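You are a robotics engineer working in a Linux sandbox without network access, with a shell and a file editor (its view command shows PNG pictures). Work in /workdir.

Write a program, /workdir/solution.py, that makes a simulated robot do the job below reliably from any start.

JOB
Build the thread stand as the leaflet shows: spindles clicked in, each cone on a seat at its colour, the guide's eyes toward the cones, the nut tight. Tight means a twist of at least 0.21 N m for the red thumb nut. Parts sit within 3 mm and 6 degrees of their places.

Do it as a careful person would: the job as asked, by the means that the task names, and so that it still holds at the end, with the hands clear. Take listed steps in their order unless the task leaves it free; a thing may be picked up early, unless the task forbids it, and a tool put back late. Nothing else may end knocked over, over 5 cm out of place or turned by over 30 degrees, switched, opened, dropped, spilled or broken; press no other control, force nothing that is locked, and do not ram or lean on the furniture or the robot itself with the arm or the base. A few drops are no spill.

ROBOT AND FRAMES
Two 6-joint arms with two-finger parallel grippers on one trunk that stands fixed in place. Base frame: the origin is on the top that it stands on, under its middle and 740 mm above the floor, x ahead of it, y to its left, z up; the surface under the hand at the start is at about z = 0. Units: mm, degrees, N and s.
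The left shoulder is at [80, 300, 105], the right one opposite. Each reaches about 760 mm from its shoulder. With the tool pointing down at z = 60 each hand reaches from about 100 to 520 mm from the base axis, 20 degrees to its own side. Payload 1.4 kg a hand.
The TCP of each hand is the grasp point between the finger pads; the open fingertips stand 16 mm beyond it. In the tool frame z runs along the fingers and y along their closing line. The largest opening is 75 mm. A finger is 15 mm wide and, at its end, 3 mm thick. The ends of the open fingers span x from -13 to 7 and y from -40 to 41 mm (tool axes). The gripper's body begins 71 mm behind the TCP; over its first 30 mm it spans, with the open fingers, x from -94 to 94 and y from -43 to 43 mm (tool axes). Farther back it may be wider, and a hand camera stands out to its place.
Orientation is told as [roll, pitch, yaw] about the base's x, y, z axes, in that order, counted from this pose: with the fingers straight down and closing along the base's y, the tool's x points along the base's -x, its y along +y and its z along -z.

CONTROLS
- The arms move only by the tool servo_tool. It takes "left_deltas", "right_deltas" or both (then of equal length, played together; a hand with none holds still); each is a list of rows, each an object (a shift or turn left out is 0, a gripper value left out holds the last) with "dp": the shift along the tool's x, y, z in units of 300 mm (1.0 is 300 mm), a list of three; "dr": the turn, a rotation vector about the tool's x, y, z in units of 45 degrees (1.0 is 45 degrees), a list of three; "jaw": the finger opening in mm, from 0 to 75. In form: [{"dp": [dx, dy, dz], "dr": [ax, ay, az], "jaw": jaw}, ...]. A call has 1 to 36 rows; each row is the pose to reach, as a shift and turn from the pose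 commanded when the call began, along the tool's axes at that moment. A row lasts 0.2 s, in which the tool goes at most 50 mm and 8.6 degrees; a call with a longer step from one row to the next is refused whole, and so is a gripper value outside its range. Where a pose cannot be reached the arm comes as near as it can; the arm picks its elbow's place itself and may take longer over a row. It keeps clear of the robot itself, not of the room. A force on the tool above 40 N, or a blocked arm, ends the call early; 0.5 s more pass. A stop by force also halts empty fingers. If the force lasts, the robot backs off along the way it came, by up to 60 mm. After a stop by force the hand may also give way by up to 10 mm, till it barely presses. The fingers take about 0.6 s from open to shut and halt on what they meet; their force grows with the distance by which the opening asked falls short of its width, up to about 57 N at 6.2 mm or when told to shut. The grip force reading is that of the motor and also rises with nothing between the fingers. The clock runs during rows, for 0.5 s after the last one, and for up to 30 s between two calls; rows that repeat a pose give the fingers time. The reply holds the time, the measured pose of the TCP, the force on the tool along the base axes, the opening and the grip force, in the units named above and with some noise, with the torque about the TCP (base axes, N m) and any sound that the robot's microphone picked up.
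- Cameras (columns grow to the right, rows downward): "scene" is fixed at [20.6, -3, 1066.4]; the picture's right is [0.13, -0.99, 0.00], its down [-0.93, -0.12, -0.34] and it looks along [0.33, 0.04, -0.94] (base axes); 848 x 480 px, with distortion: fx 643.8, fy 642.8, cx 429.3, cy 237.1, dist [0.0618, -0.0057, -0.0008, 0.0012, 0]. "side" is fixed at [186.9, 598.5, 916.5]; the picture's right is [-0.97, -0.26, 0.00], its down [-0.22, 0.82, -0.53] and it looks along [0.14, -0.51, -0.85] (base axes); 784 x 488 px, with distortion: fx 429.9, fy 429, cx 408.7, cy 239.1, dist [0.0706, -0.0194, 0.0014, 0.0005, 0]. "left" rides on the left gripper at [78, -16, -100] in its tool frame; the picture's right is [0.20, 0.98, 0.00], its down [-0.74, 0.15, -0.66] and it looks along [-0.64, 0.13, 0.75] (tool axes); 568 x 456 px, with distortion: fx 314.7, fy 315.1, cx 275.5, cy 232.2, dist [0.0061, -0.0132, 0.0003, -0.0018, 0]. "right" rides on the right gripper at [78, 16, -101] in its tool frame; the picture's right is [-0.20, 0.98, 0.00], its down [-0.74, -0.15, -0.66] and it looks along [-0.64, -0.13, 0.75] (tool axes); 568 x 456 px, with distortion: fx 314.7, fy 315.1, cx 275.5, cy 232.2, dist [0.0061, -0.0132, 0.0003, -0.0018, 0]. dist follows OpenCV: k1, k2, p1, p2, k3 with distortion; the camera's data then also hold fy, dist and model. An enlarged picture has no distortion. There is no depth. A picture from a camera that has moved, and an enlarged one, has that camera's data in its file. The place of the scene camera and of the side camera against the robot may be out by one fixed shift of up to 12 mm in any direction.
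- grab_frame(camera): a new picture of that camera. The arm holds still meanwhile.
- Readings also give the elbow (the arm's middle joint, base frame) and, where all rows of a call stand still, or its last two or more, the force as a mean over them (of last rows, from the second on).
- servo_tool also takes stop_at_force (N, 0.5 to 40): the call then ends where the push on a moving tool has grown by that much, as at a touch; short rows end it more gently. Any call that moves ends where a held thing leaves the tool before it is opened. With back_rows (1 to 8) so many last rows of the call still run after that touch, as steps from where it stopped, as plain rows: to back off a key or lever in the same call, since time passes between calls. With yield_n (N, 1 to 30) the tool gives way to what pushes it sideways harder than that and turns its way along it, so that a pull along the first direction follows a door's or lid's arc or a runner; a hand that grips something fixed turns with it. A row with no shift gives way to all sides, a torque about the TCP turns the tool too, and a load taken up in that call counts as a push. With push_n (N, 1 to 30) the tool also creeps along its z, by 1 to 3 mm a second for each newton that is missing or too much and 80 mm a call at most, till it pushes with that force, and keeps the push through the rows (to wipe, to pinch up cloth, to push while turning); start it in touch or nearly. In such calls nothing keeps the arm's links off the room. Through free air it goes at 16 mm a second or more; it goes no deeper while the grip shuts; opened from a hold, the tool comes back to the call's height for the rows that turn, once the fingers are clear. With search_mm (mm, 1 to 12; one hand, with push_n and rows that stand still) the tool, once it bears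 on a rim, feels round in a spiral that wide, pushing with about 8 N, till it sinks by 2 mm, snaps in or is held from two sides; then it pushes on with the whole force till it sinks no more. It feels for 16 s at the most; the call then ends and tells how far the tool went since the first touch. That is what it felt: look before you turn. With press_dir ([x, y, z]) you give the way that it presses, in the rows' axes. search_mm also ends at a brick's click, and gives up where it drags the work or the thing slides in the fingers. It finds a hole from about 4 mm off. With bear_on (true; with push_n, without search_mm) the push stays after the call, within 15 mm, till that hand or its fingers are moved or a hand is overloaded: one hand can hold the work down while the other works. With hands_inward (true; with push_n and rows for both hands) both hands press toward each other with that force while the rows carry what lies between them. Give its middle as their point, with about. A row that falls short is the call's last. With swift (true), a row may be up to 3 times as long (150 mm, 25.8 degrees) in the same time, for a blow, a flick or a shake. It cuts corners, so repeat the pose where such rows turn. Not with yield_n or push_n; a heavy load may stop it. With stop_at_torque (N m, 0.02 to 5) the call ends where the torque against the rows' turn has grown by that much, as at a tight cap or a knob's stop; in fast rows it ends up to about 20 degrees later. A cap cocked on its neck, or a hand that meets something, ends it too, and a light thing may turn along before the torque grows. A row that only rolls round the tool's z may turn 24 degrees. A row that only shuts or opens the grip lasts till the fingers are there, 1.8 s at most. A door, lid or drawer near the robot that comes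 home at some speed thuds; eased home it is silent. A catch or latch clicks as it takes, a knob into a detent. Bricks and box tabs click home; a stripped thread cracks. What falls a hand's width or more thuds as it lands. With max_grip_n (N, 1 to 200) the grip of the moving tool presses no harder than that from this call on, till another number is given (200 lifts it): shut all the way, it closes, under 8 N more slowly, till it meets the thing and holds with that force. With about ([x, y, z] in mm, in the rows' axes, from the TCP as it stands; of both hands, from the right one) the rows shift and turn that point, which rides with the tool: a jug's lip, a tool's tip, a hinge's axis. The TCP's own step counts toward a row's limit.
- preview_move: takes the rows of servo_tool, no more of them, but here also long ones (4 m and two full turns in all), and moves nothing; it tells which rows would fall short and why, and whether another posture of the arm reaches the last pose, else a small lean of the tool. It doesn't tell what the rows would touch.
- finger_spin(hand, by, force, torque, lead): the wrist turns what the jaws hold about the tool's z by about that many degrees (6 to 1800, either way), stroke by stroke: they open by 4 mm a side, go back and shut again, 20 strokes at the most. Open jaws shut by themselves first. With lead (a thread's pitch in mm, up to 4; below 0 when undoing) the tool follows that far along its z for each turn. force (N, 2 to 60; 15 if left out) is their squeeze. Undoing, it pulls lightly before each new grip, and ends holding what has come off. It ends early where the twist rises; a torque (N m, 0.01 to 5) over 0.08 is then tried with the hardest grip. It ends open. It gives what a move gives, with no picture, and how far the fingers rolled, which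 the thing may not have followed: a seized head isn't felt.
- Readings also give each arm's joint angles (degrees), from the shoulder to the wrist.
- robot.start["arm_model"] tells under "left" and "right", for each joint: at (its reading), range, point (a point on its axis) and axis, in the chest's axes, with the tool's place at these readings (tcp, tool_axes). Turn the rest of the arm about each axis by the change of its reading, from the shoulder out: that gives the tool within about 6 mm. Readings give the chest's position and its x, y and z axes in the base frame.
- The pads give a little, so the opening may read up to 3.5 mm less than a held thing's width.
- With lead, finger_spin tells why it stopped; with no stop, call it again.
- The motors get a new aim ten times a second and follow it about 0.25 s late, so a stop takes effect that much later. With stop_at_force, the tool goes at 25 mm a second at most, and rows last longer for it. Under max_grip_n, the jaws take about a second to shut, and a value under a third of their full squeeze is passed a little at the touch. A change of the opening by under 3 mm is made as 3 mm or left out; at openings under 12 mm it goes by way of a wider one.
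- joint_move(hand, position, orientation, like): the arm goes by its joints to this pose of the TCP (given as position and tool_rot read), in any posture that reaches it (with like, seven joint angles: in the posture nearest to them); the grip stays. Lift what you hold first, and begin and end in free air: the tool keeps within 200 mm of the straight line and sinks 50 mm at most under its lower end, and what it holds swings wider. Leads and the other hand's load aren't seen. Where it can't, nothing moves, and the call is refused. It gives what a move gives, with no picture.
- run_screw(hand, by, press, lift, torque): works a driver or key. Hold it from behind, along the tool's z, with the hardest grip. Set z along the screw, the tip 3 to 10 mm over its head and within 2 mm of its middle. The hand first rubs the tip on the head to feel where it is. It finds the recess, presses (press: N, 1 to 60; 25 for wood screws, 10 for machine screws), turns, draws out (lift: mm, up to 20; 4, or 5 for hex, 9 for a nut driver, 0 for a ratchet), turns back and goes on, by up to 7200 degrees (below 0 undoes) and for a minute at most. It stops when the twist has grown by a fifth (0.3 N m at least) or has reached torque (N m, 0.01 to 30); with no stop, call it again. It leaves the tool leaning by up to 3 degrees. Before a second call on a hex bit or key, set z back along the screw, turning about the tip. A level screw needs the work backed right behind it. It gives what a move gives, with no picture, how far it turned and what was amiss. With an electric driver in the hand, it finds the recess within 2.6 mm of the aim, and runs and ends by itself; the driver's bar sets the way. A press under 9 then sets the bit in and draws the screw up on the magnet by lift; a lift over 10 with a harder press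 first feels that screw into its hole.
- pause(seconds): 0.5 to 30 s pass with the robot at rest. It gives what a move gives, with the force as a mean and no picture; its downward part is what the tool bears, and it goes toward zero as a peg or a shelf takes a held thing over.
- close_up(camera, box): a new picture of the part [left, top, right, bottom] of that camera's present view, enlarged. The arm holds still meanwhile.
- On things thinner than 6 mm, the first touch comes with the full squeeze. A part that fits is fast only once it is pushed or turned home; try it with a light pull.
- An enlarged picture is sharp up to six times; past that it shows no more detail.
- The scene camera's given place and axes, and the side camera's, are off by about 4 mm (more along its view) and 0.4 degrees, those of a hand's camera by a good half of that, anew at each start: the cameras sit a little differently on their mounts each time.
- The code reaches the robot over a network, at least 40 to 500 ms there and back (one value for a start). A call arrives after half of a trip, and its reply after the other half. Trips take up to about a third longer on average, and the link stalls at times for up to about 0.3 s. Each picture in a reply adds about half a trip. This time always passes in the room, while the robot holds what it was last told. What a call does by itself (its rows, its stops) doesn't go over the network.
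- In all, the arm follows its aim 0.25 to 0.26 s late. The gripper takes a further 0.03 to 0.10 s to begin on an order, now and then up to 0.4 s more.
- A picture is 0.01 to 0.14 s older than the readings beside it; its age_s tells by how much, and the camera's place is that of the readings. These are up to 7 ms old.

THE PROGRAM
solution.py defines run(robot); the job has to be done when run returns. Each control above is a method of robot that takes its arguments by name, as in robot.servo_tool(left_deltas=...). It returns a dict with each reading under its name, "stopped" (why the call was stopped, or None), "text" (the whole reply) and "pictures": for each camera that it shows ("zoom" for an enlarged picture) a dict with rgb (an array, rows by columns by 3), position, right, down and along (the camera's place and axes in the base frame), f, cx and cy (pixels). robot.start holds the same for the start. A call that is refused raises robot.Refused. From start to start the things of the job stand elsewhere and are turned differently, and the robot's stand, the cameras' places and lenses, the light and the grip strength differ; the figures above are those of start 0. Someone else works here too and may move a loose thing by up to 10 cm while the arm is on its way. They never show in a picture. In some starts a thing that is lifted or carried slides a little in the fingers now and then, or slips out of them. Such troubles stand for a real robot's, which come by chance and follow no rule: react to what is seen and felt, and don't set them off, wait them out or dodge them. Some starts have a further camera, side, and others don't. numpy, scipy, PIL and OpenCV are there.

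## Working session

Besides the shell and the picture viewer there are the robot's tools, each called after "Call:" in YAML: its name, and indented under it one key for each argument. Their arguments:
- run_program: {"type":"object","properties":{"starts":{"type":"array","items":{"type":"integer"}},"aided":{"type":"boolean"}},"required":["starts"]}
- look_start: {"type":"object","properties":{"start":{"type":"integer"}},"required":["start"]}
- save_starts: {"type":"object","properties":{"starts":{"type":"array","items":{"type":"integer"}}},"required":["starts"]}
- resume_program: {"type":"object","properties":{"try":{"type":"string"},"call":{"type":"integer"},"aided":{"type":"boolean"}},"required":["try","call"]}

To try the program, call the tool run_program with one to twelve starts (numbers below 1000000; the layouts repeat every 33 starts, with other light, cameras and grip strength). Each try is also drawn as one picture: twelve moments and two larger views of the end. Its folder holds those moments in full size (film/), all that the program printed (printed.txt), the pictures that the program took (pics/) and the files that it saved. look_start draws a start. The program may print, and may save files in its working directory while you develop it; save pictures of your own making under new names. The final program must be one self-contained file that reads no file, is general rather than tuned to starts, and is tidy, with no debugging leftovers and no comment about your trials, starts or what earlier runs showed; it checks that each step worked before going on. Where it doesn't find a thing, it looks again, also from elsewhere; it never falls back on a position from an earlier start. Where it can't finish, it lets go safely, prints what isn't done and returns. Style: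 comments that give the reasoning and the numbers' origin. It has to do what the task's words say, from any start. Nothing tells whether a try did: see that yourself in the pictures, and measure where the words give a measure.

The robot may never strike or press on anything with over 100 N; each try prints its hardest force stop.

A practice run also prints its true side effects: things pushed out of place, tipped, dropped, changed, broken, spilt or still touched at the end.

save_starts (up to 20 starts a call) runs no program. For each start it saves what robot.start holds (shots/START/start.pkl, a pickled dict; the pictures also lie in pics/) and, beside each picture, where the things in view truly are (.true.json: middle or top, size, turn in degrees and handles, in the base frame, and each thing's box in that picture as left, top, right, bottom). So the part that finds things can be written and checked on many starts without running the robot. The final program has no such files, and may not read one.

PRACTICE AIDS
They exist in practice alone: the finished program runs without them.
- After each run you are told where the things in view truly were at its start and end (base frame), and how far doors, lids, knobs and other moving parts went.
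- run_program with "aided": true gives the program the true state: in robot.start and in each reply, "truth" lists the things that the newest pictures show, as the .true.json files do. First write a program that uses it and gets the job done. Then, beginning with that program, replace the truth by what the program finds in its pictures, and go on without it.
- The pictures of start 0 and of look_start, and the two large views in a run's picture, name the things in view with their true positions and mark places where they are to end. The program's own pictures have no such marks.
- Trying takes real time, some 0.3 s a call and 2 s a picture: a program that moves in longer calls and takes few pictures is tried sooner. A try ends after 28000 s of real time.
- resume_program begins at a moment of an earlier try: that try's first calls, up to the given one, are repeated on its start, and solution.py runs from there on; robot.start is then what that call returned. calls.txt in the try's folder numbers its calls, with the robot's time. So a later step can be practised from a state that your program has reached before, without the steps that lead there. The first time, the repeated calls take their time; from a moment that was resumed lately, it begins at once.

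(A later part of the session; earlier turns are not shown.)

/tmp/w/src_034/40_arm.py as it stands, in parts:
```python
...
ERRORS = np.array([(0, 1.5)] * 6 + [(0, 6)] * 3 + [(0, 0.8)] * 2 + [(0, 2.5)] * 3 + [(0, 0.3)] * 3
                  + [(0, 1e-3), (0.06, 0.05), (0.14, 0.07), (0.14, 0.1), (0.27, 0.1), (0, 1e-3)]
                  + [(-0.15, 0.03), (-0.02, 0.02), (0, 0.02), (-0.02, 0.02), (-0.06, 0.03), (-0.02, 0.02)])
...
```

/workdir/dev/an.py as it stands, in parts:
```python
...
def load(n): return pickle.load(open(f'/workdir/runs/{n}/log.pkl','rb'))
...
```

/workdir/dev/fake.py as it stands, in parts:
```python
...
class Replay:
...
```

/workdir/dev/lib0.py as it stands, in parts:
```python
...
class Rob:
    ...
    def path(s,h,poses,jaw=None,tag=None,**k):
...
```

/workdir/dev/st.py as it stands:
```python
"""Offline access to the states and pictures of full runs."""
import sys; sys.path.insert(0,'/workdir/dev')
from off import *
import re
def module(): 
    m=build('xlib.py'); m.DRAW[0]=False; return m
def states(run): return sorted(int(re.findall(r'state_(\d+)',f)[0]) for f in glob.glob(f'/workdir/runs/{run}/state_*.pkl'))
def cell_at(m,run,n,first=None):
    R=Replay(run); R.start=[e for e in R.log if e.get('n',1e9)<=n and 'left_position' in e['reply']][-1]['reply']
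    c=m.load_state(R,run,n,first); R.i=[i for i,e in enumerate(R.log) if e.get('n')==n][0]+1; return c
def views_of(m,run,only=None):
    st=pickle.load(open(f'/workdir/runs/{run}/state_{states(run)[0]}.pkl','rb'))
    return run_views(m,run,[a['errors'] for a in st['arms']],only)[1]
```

```bash
cd /workdir; python3 dev/montage.py dev/m1.png 3 0.9 runs/034_start55/ov_001.jpg runs/034_start55/ov_008.jpg runs/034_start55/ov_009.jpg runs/034_start55/ov_017.jpg runs/034_start55/ov_022.jpg runs/034_start55/ov_034.jpg; cat dev/devtools.py | head -120; sed -n 1,120p src/20_shapes.py
```

```text
# ---- development only ----
import os, pickle, time, traceback
np.set_printoptions(precision=2, suppress=True, linewidth=200)
class Spy:
    def __init__(s, robot):
        s.r = robot; s.start = robot.start; s.Refused = robot.Refused; s.log = []; s.n = 0; s.clock = 0
    def __getattr__(s, name):
        def f(**k):
            t = time.time()
            try: r = getattr(s.r, name)(**k)
            except s.Refused as e:
                s.log.append(dict(name=name, args=k, refused=str(e))); raise
            s.n += 1; s.clock = r.get('clock', s.clock)
            lite = dict(r); lite['pictures'] = {c: {a: b for a, b in p.items() if a != 'rgb'} for c, p in r.get('pictures', {}).items()}
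            s.log.append(dict(name=name, args=k, reply=lite, n=s.n, dt=time.time() - t))
            for l in r['text'].split('\n'):
                if l and name not in ('close_up', 'grab_frame') and not l.startswith(('clock', 'left_', 'right_', 'chest', 'left joints', 'right joints', 'truth')): say('   |', l[:200])
            if r.get('truth') and r.get('pictures'): say('   truth', *[f"{t['name'].split()[-1]} {np.round(t['centre'], 1)} yaw {t.get('yaw', 0):.1f};" for t in r['truth'] if t['name'].split()[-1] in WATCHED])
            return r
        return f
WATCHED = ('nut', 'bar', 'mast', 'base')
SPY = None; NOTE_N = [0]; LINES = []; DRAW = [True]
def say(*a):
    LINES.append(f'[{SPY.n if SPY else 0}] ' + ' '.join(str(x) for x in a))
    if ECHO[0]: print(LINES[-1])
ECHO = [False]
def overlay(view, things, others=()):
    im = np.ascontiguousarray(np.clip(view.image, 0, 255).astype(np.uint8)[..., ::-1])
    for t in things:
        pts, px, nr, col = view.outline(t, [*things, *others])
        if not len(pts): continue
        sc = view.scale(pts.mean(0)); off = view.find_edges(px, nr, col, 1.5 + 0.15 * sc)
        for p, o in zip(px, off):
            cv2.circle(im, (int(round(p[0] * 8)), int(round(p[1] * 8))), 8, (0, 255, 0) if abs(o) < 0.8 + 0.15 * sc else (0, 0, 255), -1, cv2.LINE_AA, 3)
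    return im
def note(*a):
    out = []; views = things = None
    for x in a:
        if isinstance(x, list) and x and isinstance(x[0], View): views = x
        elif isinstance(x, list) and x and isinstance(x[0], Thing):
            things = x; out += [f'<{t.name} {t.T[:3, 3].round(1)} lean {lean_of(t.T) / DEG:.1f} yaw {yaw_of(t.T) / DEG:.1f} sup {getattr(t, "support", -1):.2f}/{getattr(t, "seen", -1)}>' for t in x]
        elif isinstance(x, np.ndarray) and x.shape == (6,) and np.abs(x[:3]).max() < 0.5: out.append(f'rot{(x[:3] / DEG).round(2)} mm{x[3:].round(2)}')
        elif isinstance(x, (float, np.floating)): out.append(f'{x:.2f}')
        else: out.append(x)
    if views and things and DRAW[0]:
        NOTE_N[0] += 1; os.makedirs('ov', exist_ok=True)
        ims = [overlay(v, things, [t for t in CELL[0].things if all(np.abs(t.T - u.T).max() > 8 or t.shape is not u.shape for u in things)] if CELL[0] else ()) for v in views]; H = max(i.shape[0] for i in ims)
        name = f'ov_{NOTE_N[0]:03d}.jpg'
        cv2.imwrite(name, np.hstack([np.pad(i, ((0, H - i.shape[0]), (0, 2), (0, 0))) for i in ims]), [1, 85]); out.append(name)
    say(*out)
CELL = [None]
def truth_things(start):
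    return start.get('truth', [])
def dev_run(robot, body):
    global SPY
    SPY = Spy(robot); t0 = time.time(); c0 = time.process_time()
    try: body(SPY)
    except Exception:
        say(traceback.format_exc()); print(traceback.format_exc()[-900:])
    finally:
        start = dict(robot.start)
        pickle.dump(dict(start=start, log=SPY.log), open('log.pkl', 'wb'))
        open('notes.txt', 'w').write('\n'.join(LINES) + '\n')
        print(f'calls {SPY.n} clock {SPY.clock:.0f} real {time.time() - t0:.0f} cpu {time.process_time() - c0:.0f}')


# ----------------------------------------------------------------------------------------------
# Shapes. An edge sample is a row of 12: point, tangent, outward direction, and the colour that
# the inner side has more of (zero where that depends on the background).
# ----------------------------------------------------------------------------------------------
ANY = (0, 0, 0)
BRIGHT = (1 / 3, 1 / 3, 1 / 3)
DARK = (-1 / 3, -1 / 3, -1 / 3)
RED = (0.6, -0.6, 0)


def line(a, b, outward, colour=ANY, step=3.0):
    a, b = np.array(a, float), np.array(b, float)
    n = max(3, int(np.linalg.norm(b - a) / step))
    points = a + (b - a) * ((np.arange(n) + 1) / (n + 1))[:, None]
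    return np.hstack([points, np.tile(np.r_[unit(b - a), outward, colour], (n, 1))])


def ring(radius, z, colour=ANY, middle=(0, 0)):
    n = int(16 + 1.5 * radius)
    a = (np.arange(n) + 0.5) * 2 * np.pi / n
    out = np.c_[np.cos(a), np.sin(a), np.zeros(n)]
    return np.c_[out * radius + (*middle, z), np.cross(UP, out), out, np.tile(colour, (n, 1))]


def rectangle(hx, hy, z, colour=ANY, middle=(0, 0), step=3.0):
    corners = np.array([(-hx, -hy, 0), (hx, -hy, 0), (hx, hy, 0), (-hx, hy, 0)]) + (*middle, z)
    sides = [(0, -1, 0), (1, 0, 0), (0, 1, 0), (-1, 0, 0)]
    return np.vstack([line(corners[i], corners[(i + 1) % 4], sides[i], colour, step)
                      for i in range(4)])


def uprights(hx, hy, z0, z1, middle=(0, 0), step=3.0):
    return np.vstack([line((middle[0] + i * hx, middle[1] + j * hy, z0),
                           (middle[0] + i * hx, middle[1] + j * hy, z1), (i, j, 0), ANY, step)
                      for i in (-1, 1) for j in (-1, 1)])


class Shape:
    """Solids, creases, and flanks: cones round z, whose outline depends on where the eye is."""

    def __init__(self, solids, creases=(), flanks=()):
        self.solids = solids
        self.creases = np.vstack([np.zeros((0, 12)), *creases])
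        self.flanks = flanks
        self.corners = np.vstack([solid.corners for solid in solids])
        self.low, self.high = self.corners.min(0), self.corners.max(0)

    def edges(self, eye):
        rows = [self.creases]
        for r0, z0, r1, z1, colour in self.flanks:
            grazing = (r0 + (r1 - r0) * (eye[2] - z0) / (z1 - z0)) / max(np.hypot(*eye[:2]), 1e-6)
            if abs(grazing) < 0.9:
                for side in (-1, 1):
                    a = np.arctan2(eye[1], eye[0]) + side * np.arccos(grazing)
                    out = np.array([np.cos(a), np.sin(a), 0])
                    rows.append(line(out * r0 + UP * z0, out * r1 + UP * z1, out, colour,
                                     min(3.0, abs(z1 - z0) / 8)))
        rows = np.vstack(rows)
        return rows[~self.hides(rows[:, :3], eye, -0.15)]

    def hides(self, points, eye, grow):
        hidden = np.zeros(len(points), bool)
        rays = unit(points - eye)
        for solid in self.solids:
            # Only rays that pass its bounding sphere need the full test.
            offset = solid.middle - eye
            near = ~hidden & (offset @ offset - (rays @ offset) ** 2 < (solid.radius + 3) ** 2)
            hidden[near] = solid.hides(points[near], eye, grow)
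        return hidden

    def gap(self, points):
        return np.min([solid.gap(points) for solid in self.solids], 0)

    def skin(self):
        """Points on the surface, closer together on small solids."""
        return np.vstack([solid.skin(np.clip(solid.radius / 5, 6, 30)) for solid in self.solids])


class Assembly(Shape):
    """Shapes that are fast on each other, each with its pose."""

    def __init__(self, members):
        super().__init__([Solid(apply(T, solid.corners)) for shape, T in members for solid in shape.solids])
        self.members = members

    def edges(self, eye):
        rows = []
        for shape, T in self.members:
            own = shape.edges(apply(inv(T), eye))
            rows.append(np.hstack([apply(T, own[:, :3]), own[:, 3:6] @ T[:3, :3].T, own[:, 6:9] @ T[:3, :3].T, own[:, 9:]]))
        rows = np.vstack(rows)
        return rows[~self.hides(rows[:, :3], eye, -0.15)]


class Thing:
    """A shape at a pose. With a covariance, a fit may move it."""

    def __init__(self, name, shape, T, cov=None):
        self.name, self.shape, self.T, self.cov = name, shape, T, cov
        self.site = None  # where it sits in the stand, once it is fitted
        self.lost = False
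        self.haunts = []  # where it was taken from and where it is bound for, as it may drop in there

    def at(self, T, cov=None):
        return Thing(self.name, self.shape, T, cov)

    def middle(self):
        return apply(self.T, (self.shape.low + self.shape.high) / 2)

    def size(self):
        return np.linalg.norm(self.shape.high - self.shape.low)


# The parts' sizes were measured in enlarged pictures. Each frame has its origin in the middle of
# the part's underside and z up as the part stands in the finished stand.
PLATE_TOP = 18.0
HOLES = [(72.0 * k, -22.0) for k in range(-2, 3)]
```

View /workdir/dev/m1.png

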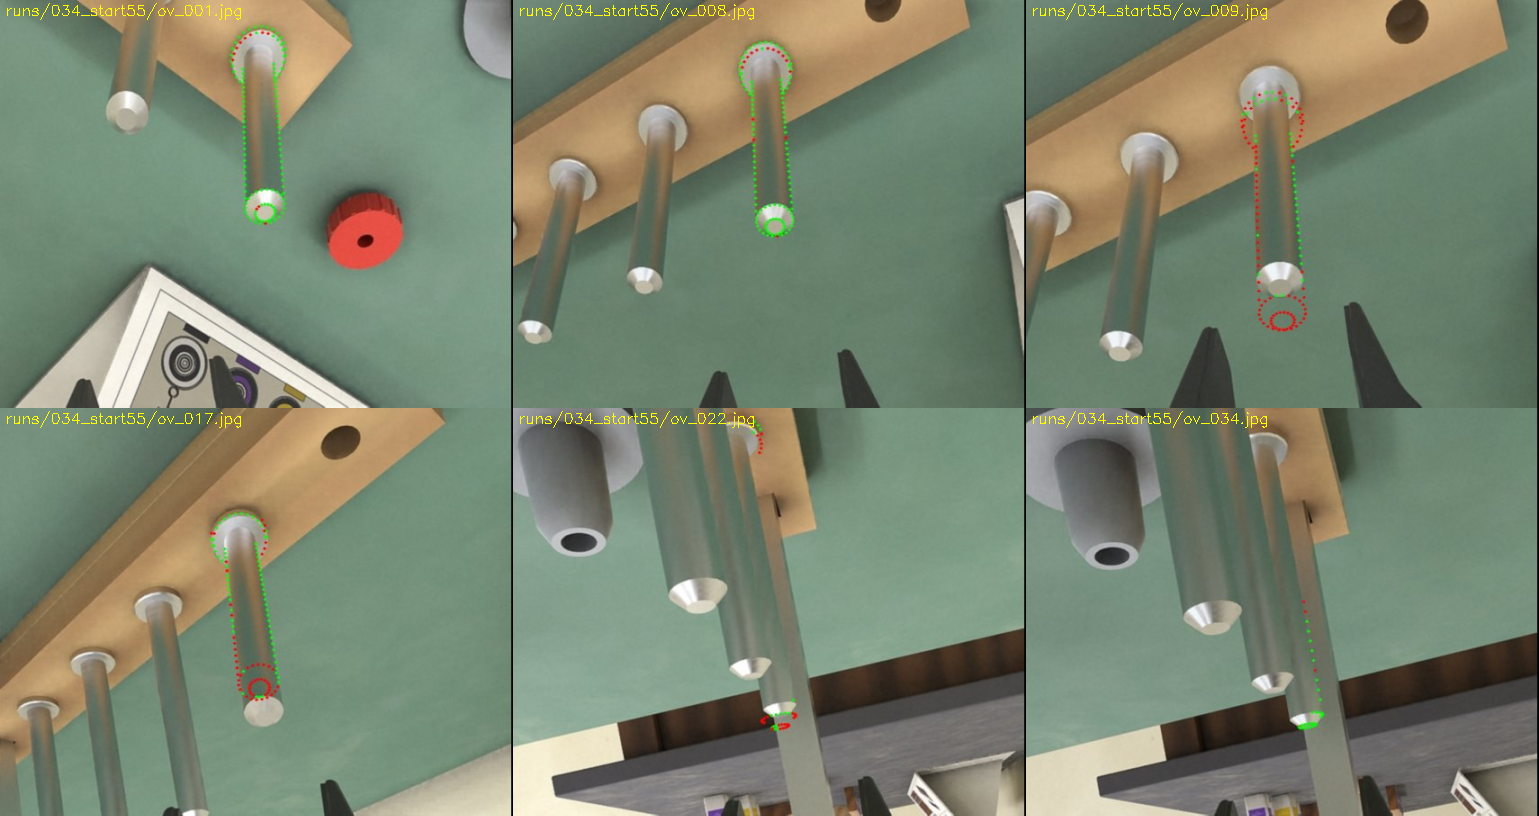

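```bash
cd /workdir; cat > /tmp/w/a1.py <<'EOF'
import sys; sys.path.insert(0,'/workdir/dev')
from st import *
m=module()
run='034_start55'
R=Replay(run)
st=pickle.load(open(f'/workdir/runs/{run}/state_{states(run)[0]}.pkl','rb'))
for a in st['arms']: print(np.round(a['errors'],2))
print(m.ERRORS.T)
for e in R.log:
    if e.get('n') in (90,91,92,93,94,137,138,139,140,141,142):
        r=e['reply']
        print(e['n'],e['name'],r.get('clock'),r.get('right_position'),r.get('right_tool_rot'),r.get('right_joint angles'),r.get('right_contact_force'), {k:(np.round(p['position'],1),np.round(p['along'],3),p.get('age_s')) for k,p in r['pictures'].items()})
EOF
python3 /tmp/w/a1.py; cat src/40_arm.py
```

```text
[-1.03  0.64 -1.34 -0.65  0.41  1.39 -6.26  1.54 -3.38  0.17 -0.81 -4.15 -0.89 -0.16  0.23  0.05  0.17  0.    0.03  0.08  0.15  0.3   0.   -0.13 -0.02  0.01 -0.   -0.04 -0.03]
[-1.67 -0.4   1.9   4.34 -1.74  0.49 14.52 -1.58  1.39  0.41 -0.98  1.21  0.5  -2.32 -0.07  0.05  0.05 -0.    0.16  0.23  0.1   0.33  0.   -0.1  -0.03  0.02 -0.04 -0.08 -0.01]
[[ 0.    0.    0.    0.    0.    0.    0.    0.    0.    0.    0.    0.    0.    0.    0.    0.    0.    0.    0.06  0.14  0.14  0.27  0.   -0.15 -0.02  0.   -0.02 -0.06 -0.02]
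 [ 1.5   1.5   1.5   1.5   1.5   1.5   6.    6.    6.    0.8   0.8   2.5   2.5   2.5   0.3   0.3   0.3   0.    0.05  0.07  0.1   0.1   0.    0.03  0.02  0.02  0.02  0.03  0.02]]
90 servo_tool 220.2 [250.1, -530.5, 352.6] [-3.8, -46.8, -46.8] [-49.1, -8.8, 0.0, 66.2, 75.8, 92.1, -1.5] [-0.7, 1.8, -4.3] {}
91 servo_tool 254.5 [505.3, -424.1, 186.7] [-14.7, -15.4, 48.4] [-13.1, 33.8, 0.0, 46.9, 78.9, 84.0, -58.4] [0.1, 0.1, -1.2] {}
92 close_up None None None None None {'zoom': (array([ 408.7, -472.1,  256. ]), array([ 0.77,  0.39, -0.5 ]), 0.032)}
93 servo_tool 256.5 [480.1, -414.4, 143.8] [-6.3, -11.1, 47.4] [-12.7, 33.7, 0.0, 55.8, 79.5, 83.6, -58.9] [5.6, -1.8, 2.5] {}
94 close_up None None None None None {'zoom': (array([ 395.9, -467. ,  225.2]), array([ 0.68,  0.42, -0.6 ]), 0.035)}
137 servo_tool 324.6 [213.5, -373.1, 149.1] [1.5, -16.3, -62.7] [-25.7, -27.2, 0.0, 118.9, 74.3, 98.6, 35.8] [-1.2, -0.6, -1.8] {}
138 servo_tool 327.7 [213.9, -373.3, 149.9] [1.5, -16.3, -62.9] [-25.7, -27.1, 0.0, 118.6, 74.4, 98.5, 35.9] [-2.4, 0.6, -2.8] {}
139 servo_tool 338.9 [494.3, -456.3, 187.5] [-3.8, -23.6, -13.4] [-18.7, 36.3, 0.0, 42.4, 77.5, 91.6, -4.9] [-9.6, 2.7, -8.7] {}
140 close_up None None None None None {'zoom': (array([ 391.9, -408.6,  247.2]), array([ 0.82, -0.38, -0.42]), 0.021)}
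141 servo_tool 341.0 [487.2, -456.6, 144.2] [-3.0, -17.3, -13.9] [-19.1, 38.2, 0.0, 48.5, 75.8, 91.5, -4.9] [-4.6, 1.8, -0.6] {}
142 close_up None None None None None {'zoom': (array([ 391.7, -411.3,  216.2]), array([ 0.77, -0.37, -0.52]), 0.043)}


# ----------------------------------------------------------------------------------------------
# The arms. Joint angles are kept as six radians, signed alike for both arms. The link lengths
# and joint ranges are those of robot.start["arm_model"], turned back to the zero pose.
# ----------------------------------------------------------------------------------------------
TOOL_DOWN = np.diag([-1.0, 1.0, -1.0, 1.0])
LOW = np.array([-148, -88, 17, -88, -88, -118]) * DEG  # the elbow is straight at 14, and must not pass that
HIGH = np.array([148, 118, 175, 88, 88, 118]) * DEG
UPPER_ARM, FOREARM, WRIST, REACH = 264.0, (245.0, 0.0, 60.0), 74.0, (44.0, 0.0, 166.3)
LINK_MASS = (1.5, 1.0, 0.5, 1.1)  # kg, rough: they only scale the sag that is calibrated
STIFFNESS = np.array([80, 80, 80, 25, 10, 10])  # N m a radian, from the force readings in a push
FRICTION = np.array([0.24, 0.5, 0.48, 0.45, 0.42, 0.33]) * DEG  # how far a joint rests behind its aim

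# What may differ from the readings, as (usual value, deviation), in mm and degrees: joint zeros,
# the foot's place and tilt, the camera's mount, sag per N m of gravity, and play in the joints.
ERRORS = np.array([(0, 1.5)] * 6 + [(0, 6)] * 3 + [(0, 0.8)] * 2 + [(0, 2.5)] * 3 + [(0, 0.3)] * 3
                  + [(0, 1e-3), (0.06, 0.05), (0.14, 0.07), (0.14, 0.1), (0.27, 0.1), (0, 1e-3)]
                  + [(-0.15, 0.03), (-0.02, 0.02), (0, 0.02), (-0.02, 0.02), (-0.06, 0.03), (-0.02, 0.02)])


def links(foot, q):
    """Frames of the six joints and of the TCP; q may hold many postures."""
    q = np.moveaxis(np.asarray(q), -1, 0)
    frames = [foot @ turn(2, q[0])]
    for offset, axis, angle in (((20, 0, 105), 1, q[1]), ((0, 0, UPPER_ARM), 1, q[2] - np.pi / 2),
                                (FOREARM, 1, q[3] - np.pi / 2), ((0, 0, -WRIST), 0, -q[4]),
                                ((0, 0, 0), 2, -q[5])):
        frames.append(frames[-1] @ shift(offset) @ turn(axis, angle))
    return frames + [frames[-1] @ TOOL_DOWN @ shift(REACH)]


def jacobian(frames, point):
    """Rows: turn and shift (mm) of a point on the hand for one radian of each joint."""
    axes = np.stack([frames[j][..., :3, k] * sign for j, (k, sign) in
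                     enumerate(((2, 1), (1, 1), (1, 1), (1, 1), (0, -1), (2, -1)))], -2)
    levers = np.stack([point - frame[..., :3, 3] for frame in frames[:6]], -2)
    return np.swapaxes(np.concatenate([axes, np.cross(axes, levers)], -1), -1, -2)


def gravity(frames):
    """The joints' torque (N m) from the arm's weight."""
    places = [frame[..., :3, 3] for frame in frames]
    centres = [(places[j] + places[j + 1]) / 2 for j in (1, 2, 3)] + [0.7 * places[5] + 0.3 * places[6]]
    return sum(-9.81e-3 * mass * jacobian(frames, centre)[..., 5, :] * (np.arange(6) <= last)
               for mass, centre, last in zip(LINK_MASS, centres, (1, 2, 3, 5)))


def solve_joints(foot, T):
    """Joint angles for TCP poses, NaN where the arm is too short. The last two axes meet in the
    plane of the first four links, so the solution is closed."""
    W = inv(foot) @ T @ shift(np.negative(REACH)) @ TOOL_DOWN
    heading = np.arctan2(W[..., 1, 3], W[..., 0, 3])
    W = turn(2, -heading) @ W
    pitch = np.arctan2(W[..., 0, 2], W[..., 2, 2])
    out = W[..., 0, 3] - 20 + WRIST * np.sin(pitch)
    up = W[..., 2, 3] - 105 + WRIST * np.cos(pitch)
    forearm = np.linalg.norm(FOREARM)
    cosine = (out ** 2 + up ** 2 - UPPER_ARM ** 2 - forearm ** 2) / (2 * UPPER_ARM * forearm)
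    bend = np.arccos(np.where(np.abs(cosine) <= 1, cosine, np.nan))
    shoulder = np.arctan2(out, up) - np.arctan2(forearm * np.sin(bend), UPPER_ARM + forearm * np.cos(bend))
    elbow = bend + np.arctan2(FOREARM[2], FOREARM[0])
    return np.stack([heading, shoulder, elbow, pitch + np.pi - shoulder - elbow,
                     np.arcsin(np.clip(W[..., 1, 2], -1, 1)), -np.arctan2(W[..., 1, 0], W[..., 1, 1])], -1)


def joint_room(q):
    """Degrees to the nearest joint limit; negative where there is no such posture."""
    return np.nan_to_num(np.minimum(q - LOW, HIGH - q).min(-1) / DEG, nan=-99)


def tool_turn(heading, tilt):
    """The tool pointing down, tipped by tilt toward a heading, with its closing line level."""
    return turn(2, heading) @ turn(1, np.negative(tilt)) @ TOOL_DOWN
```

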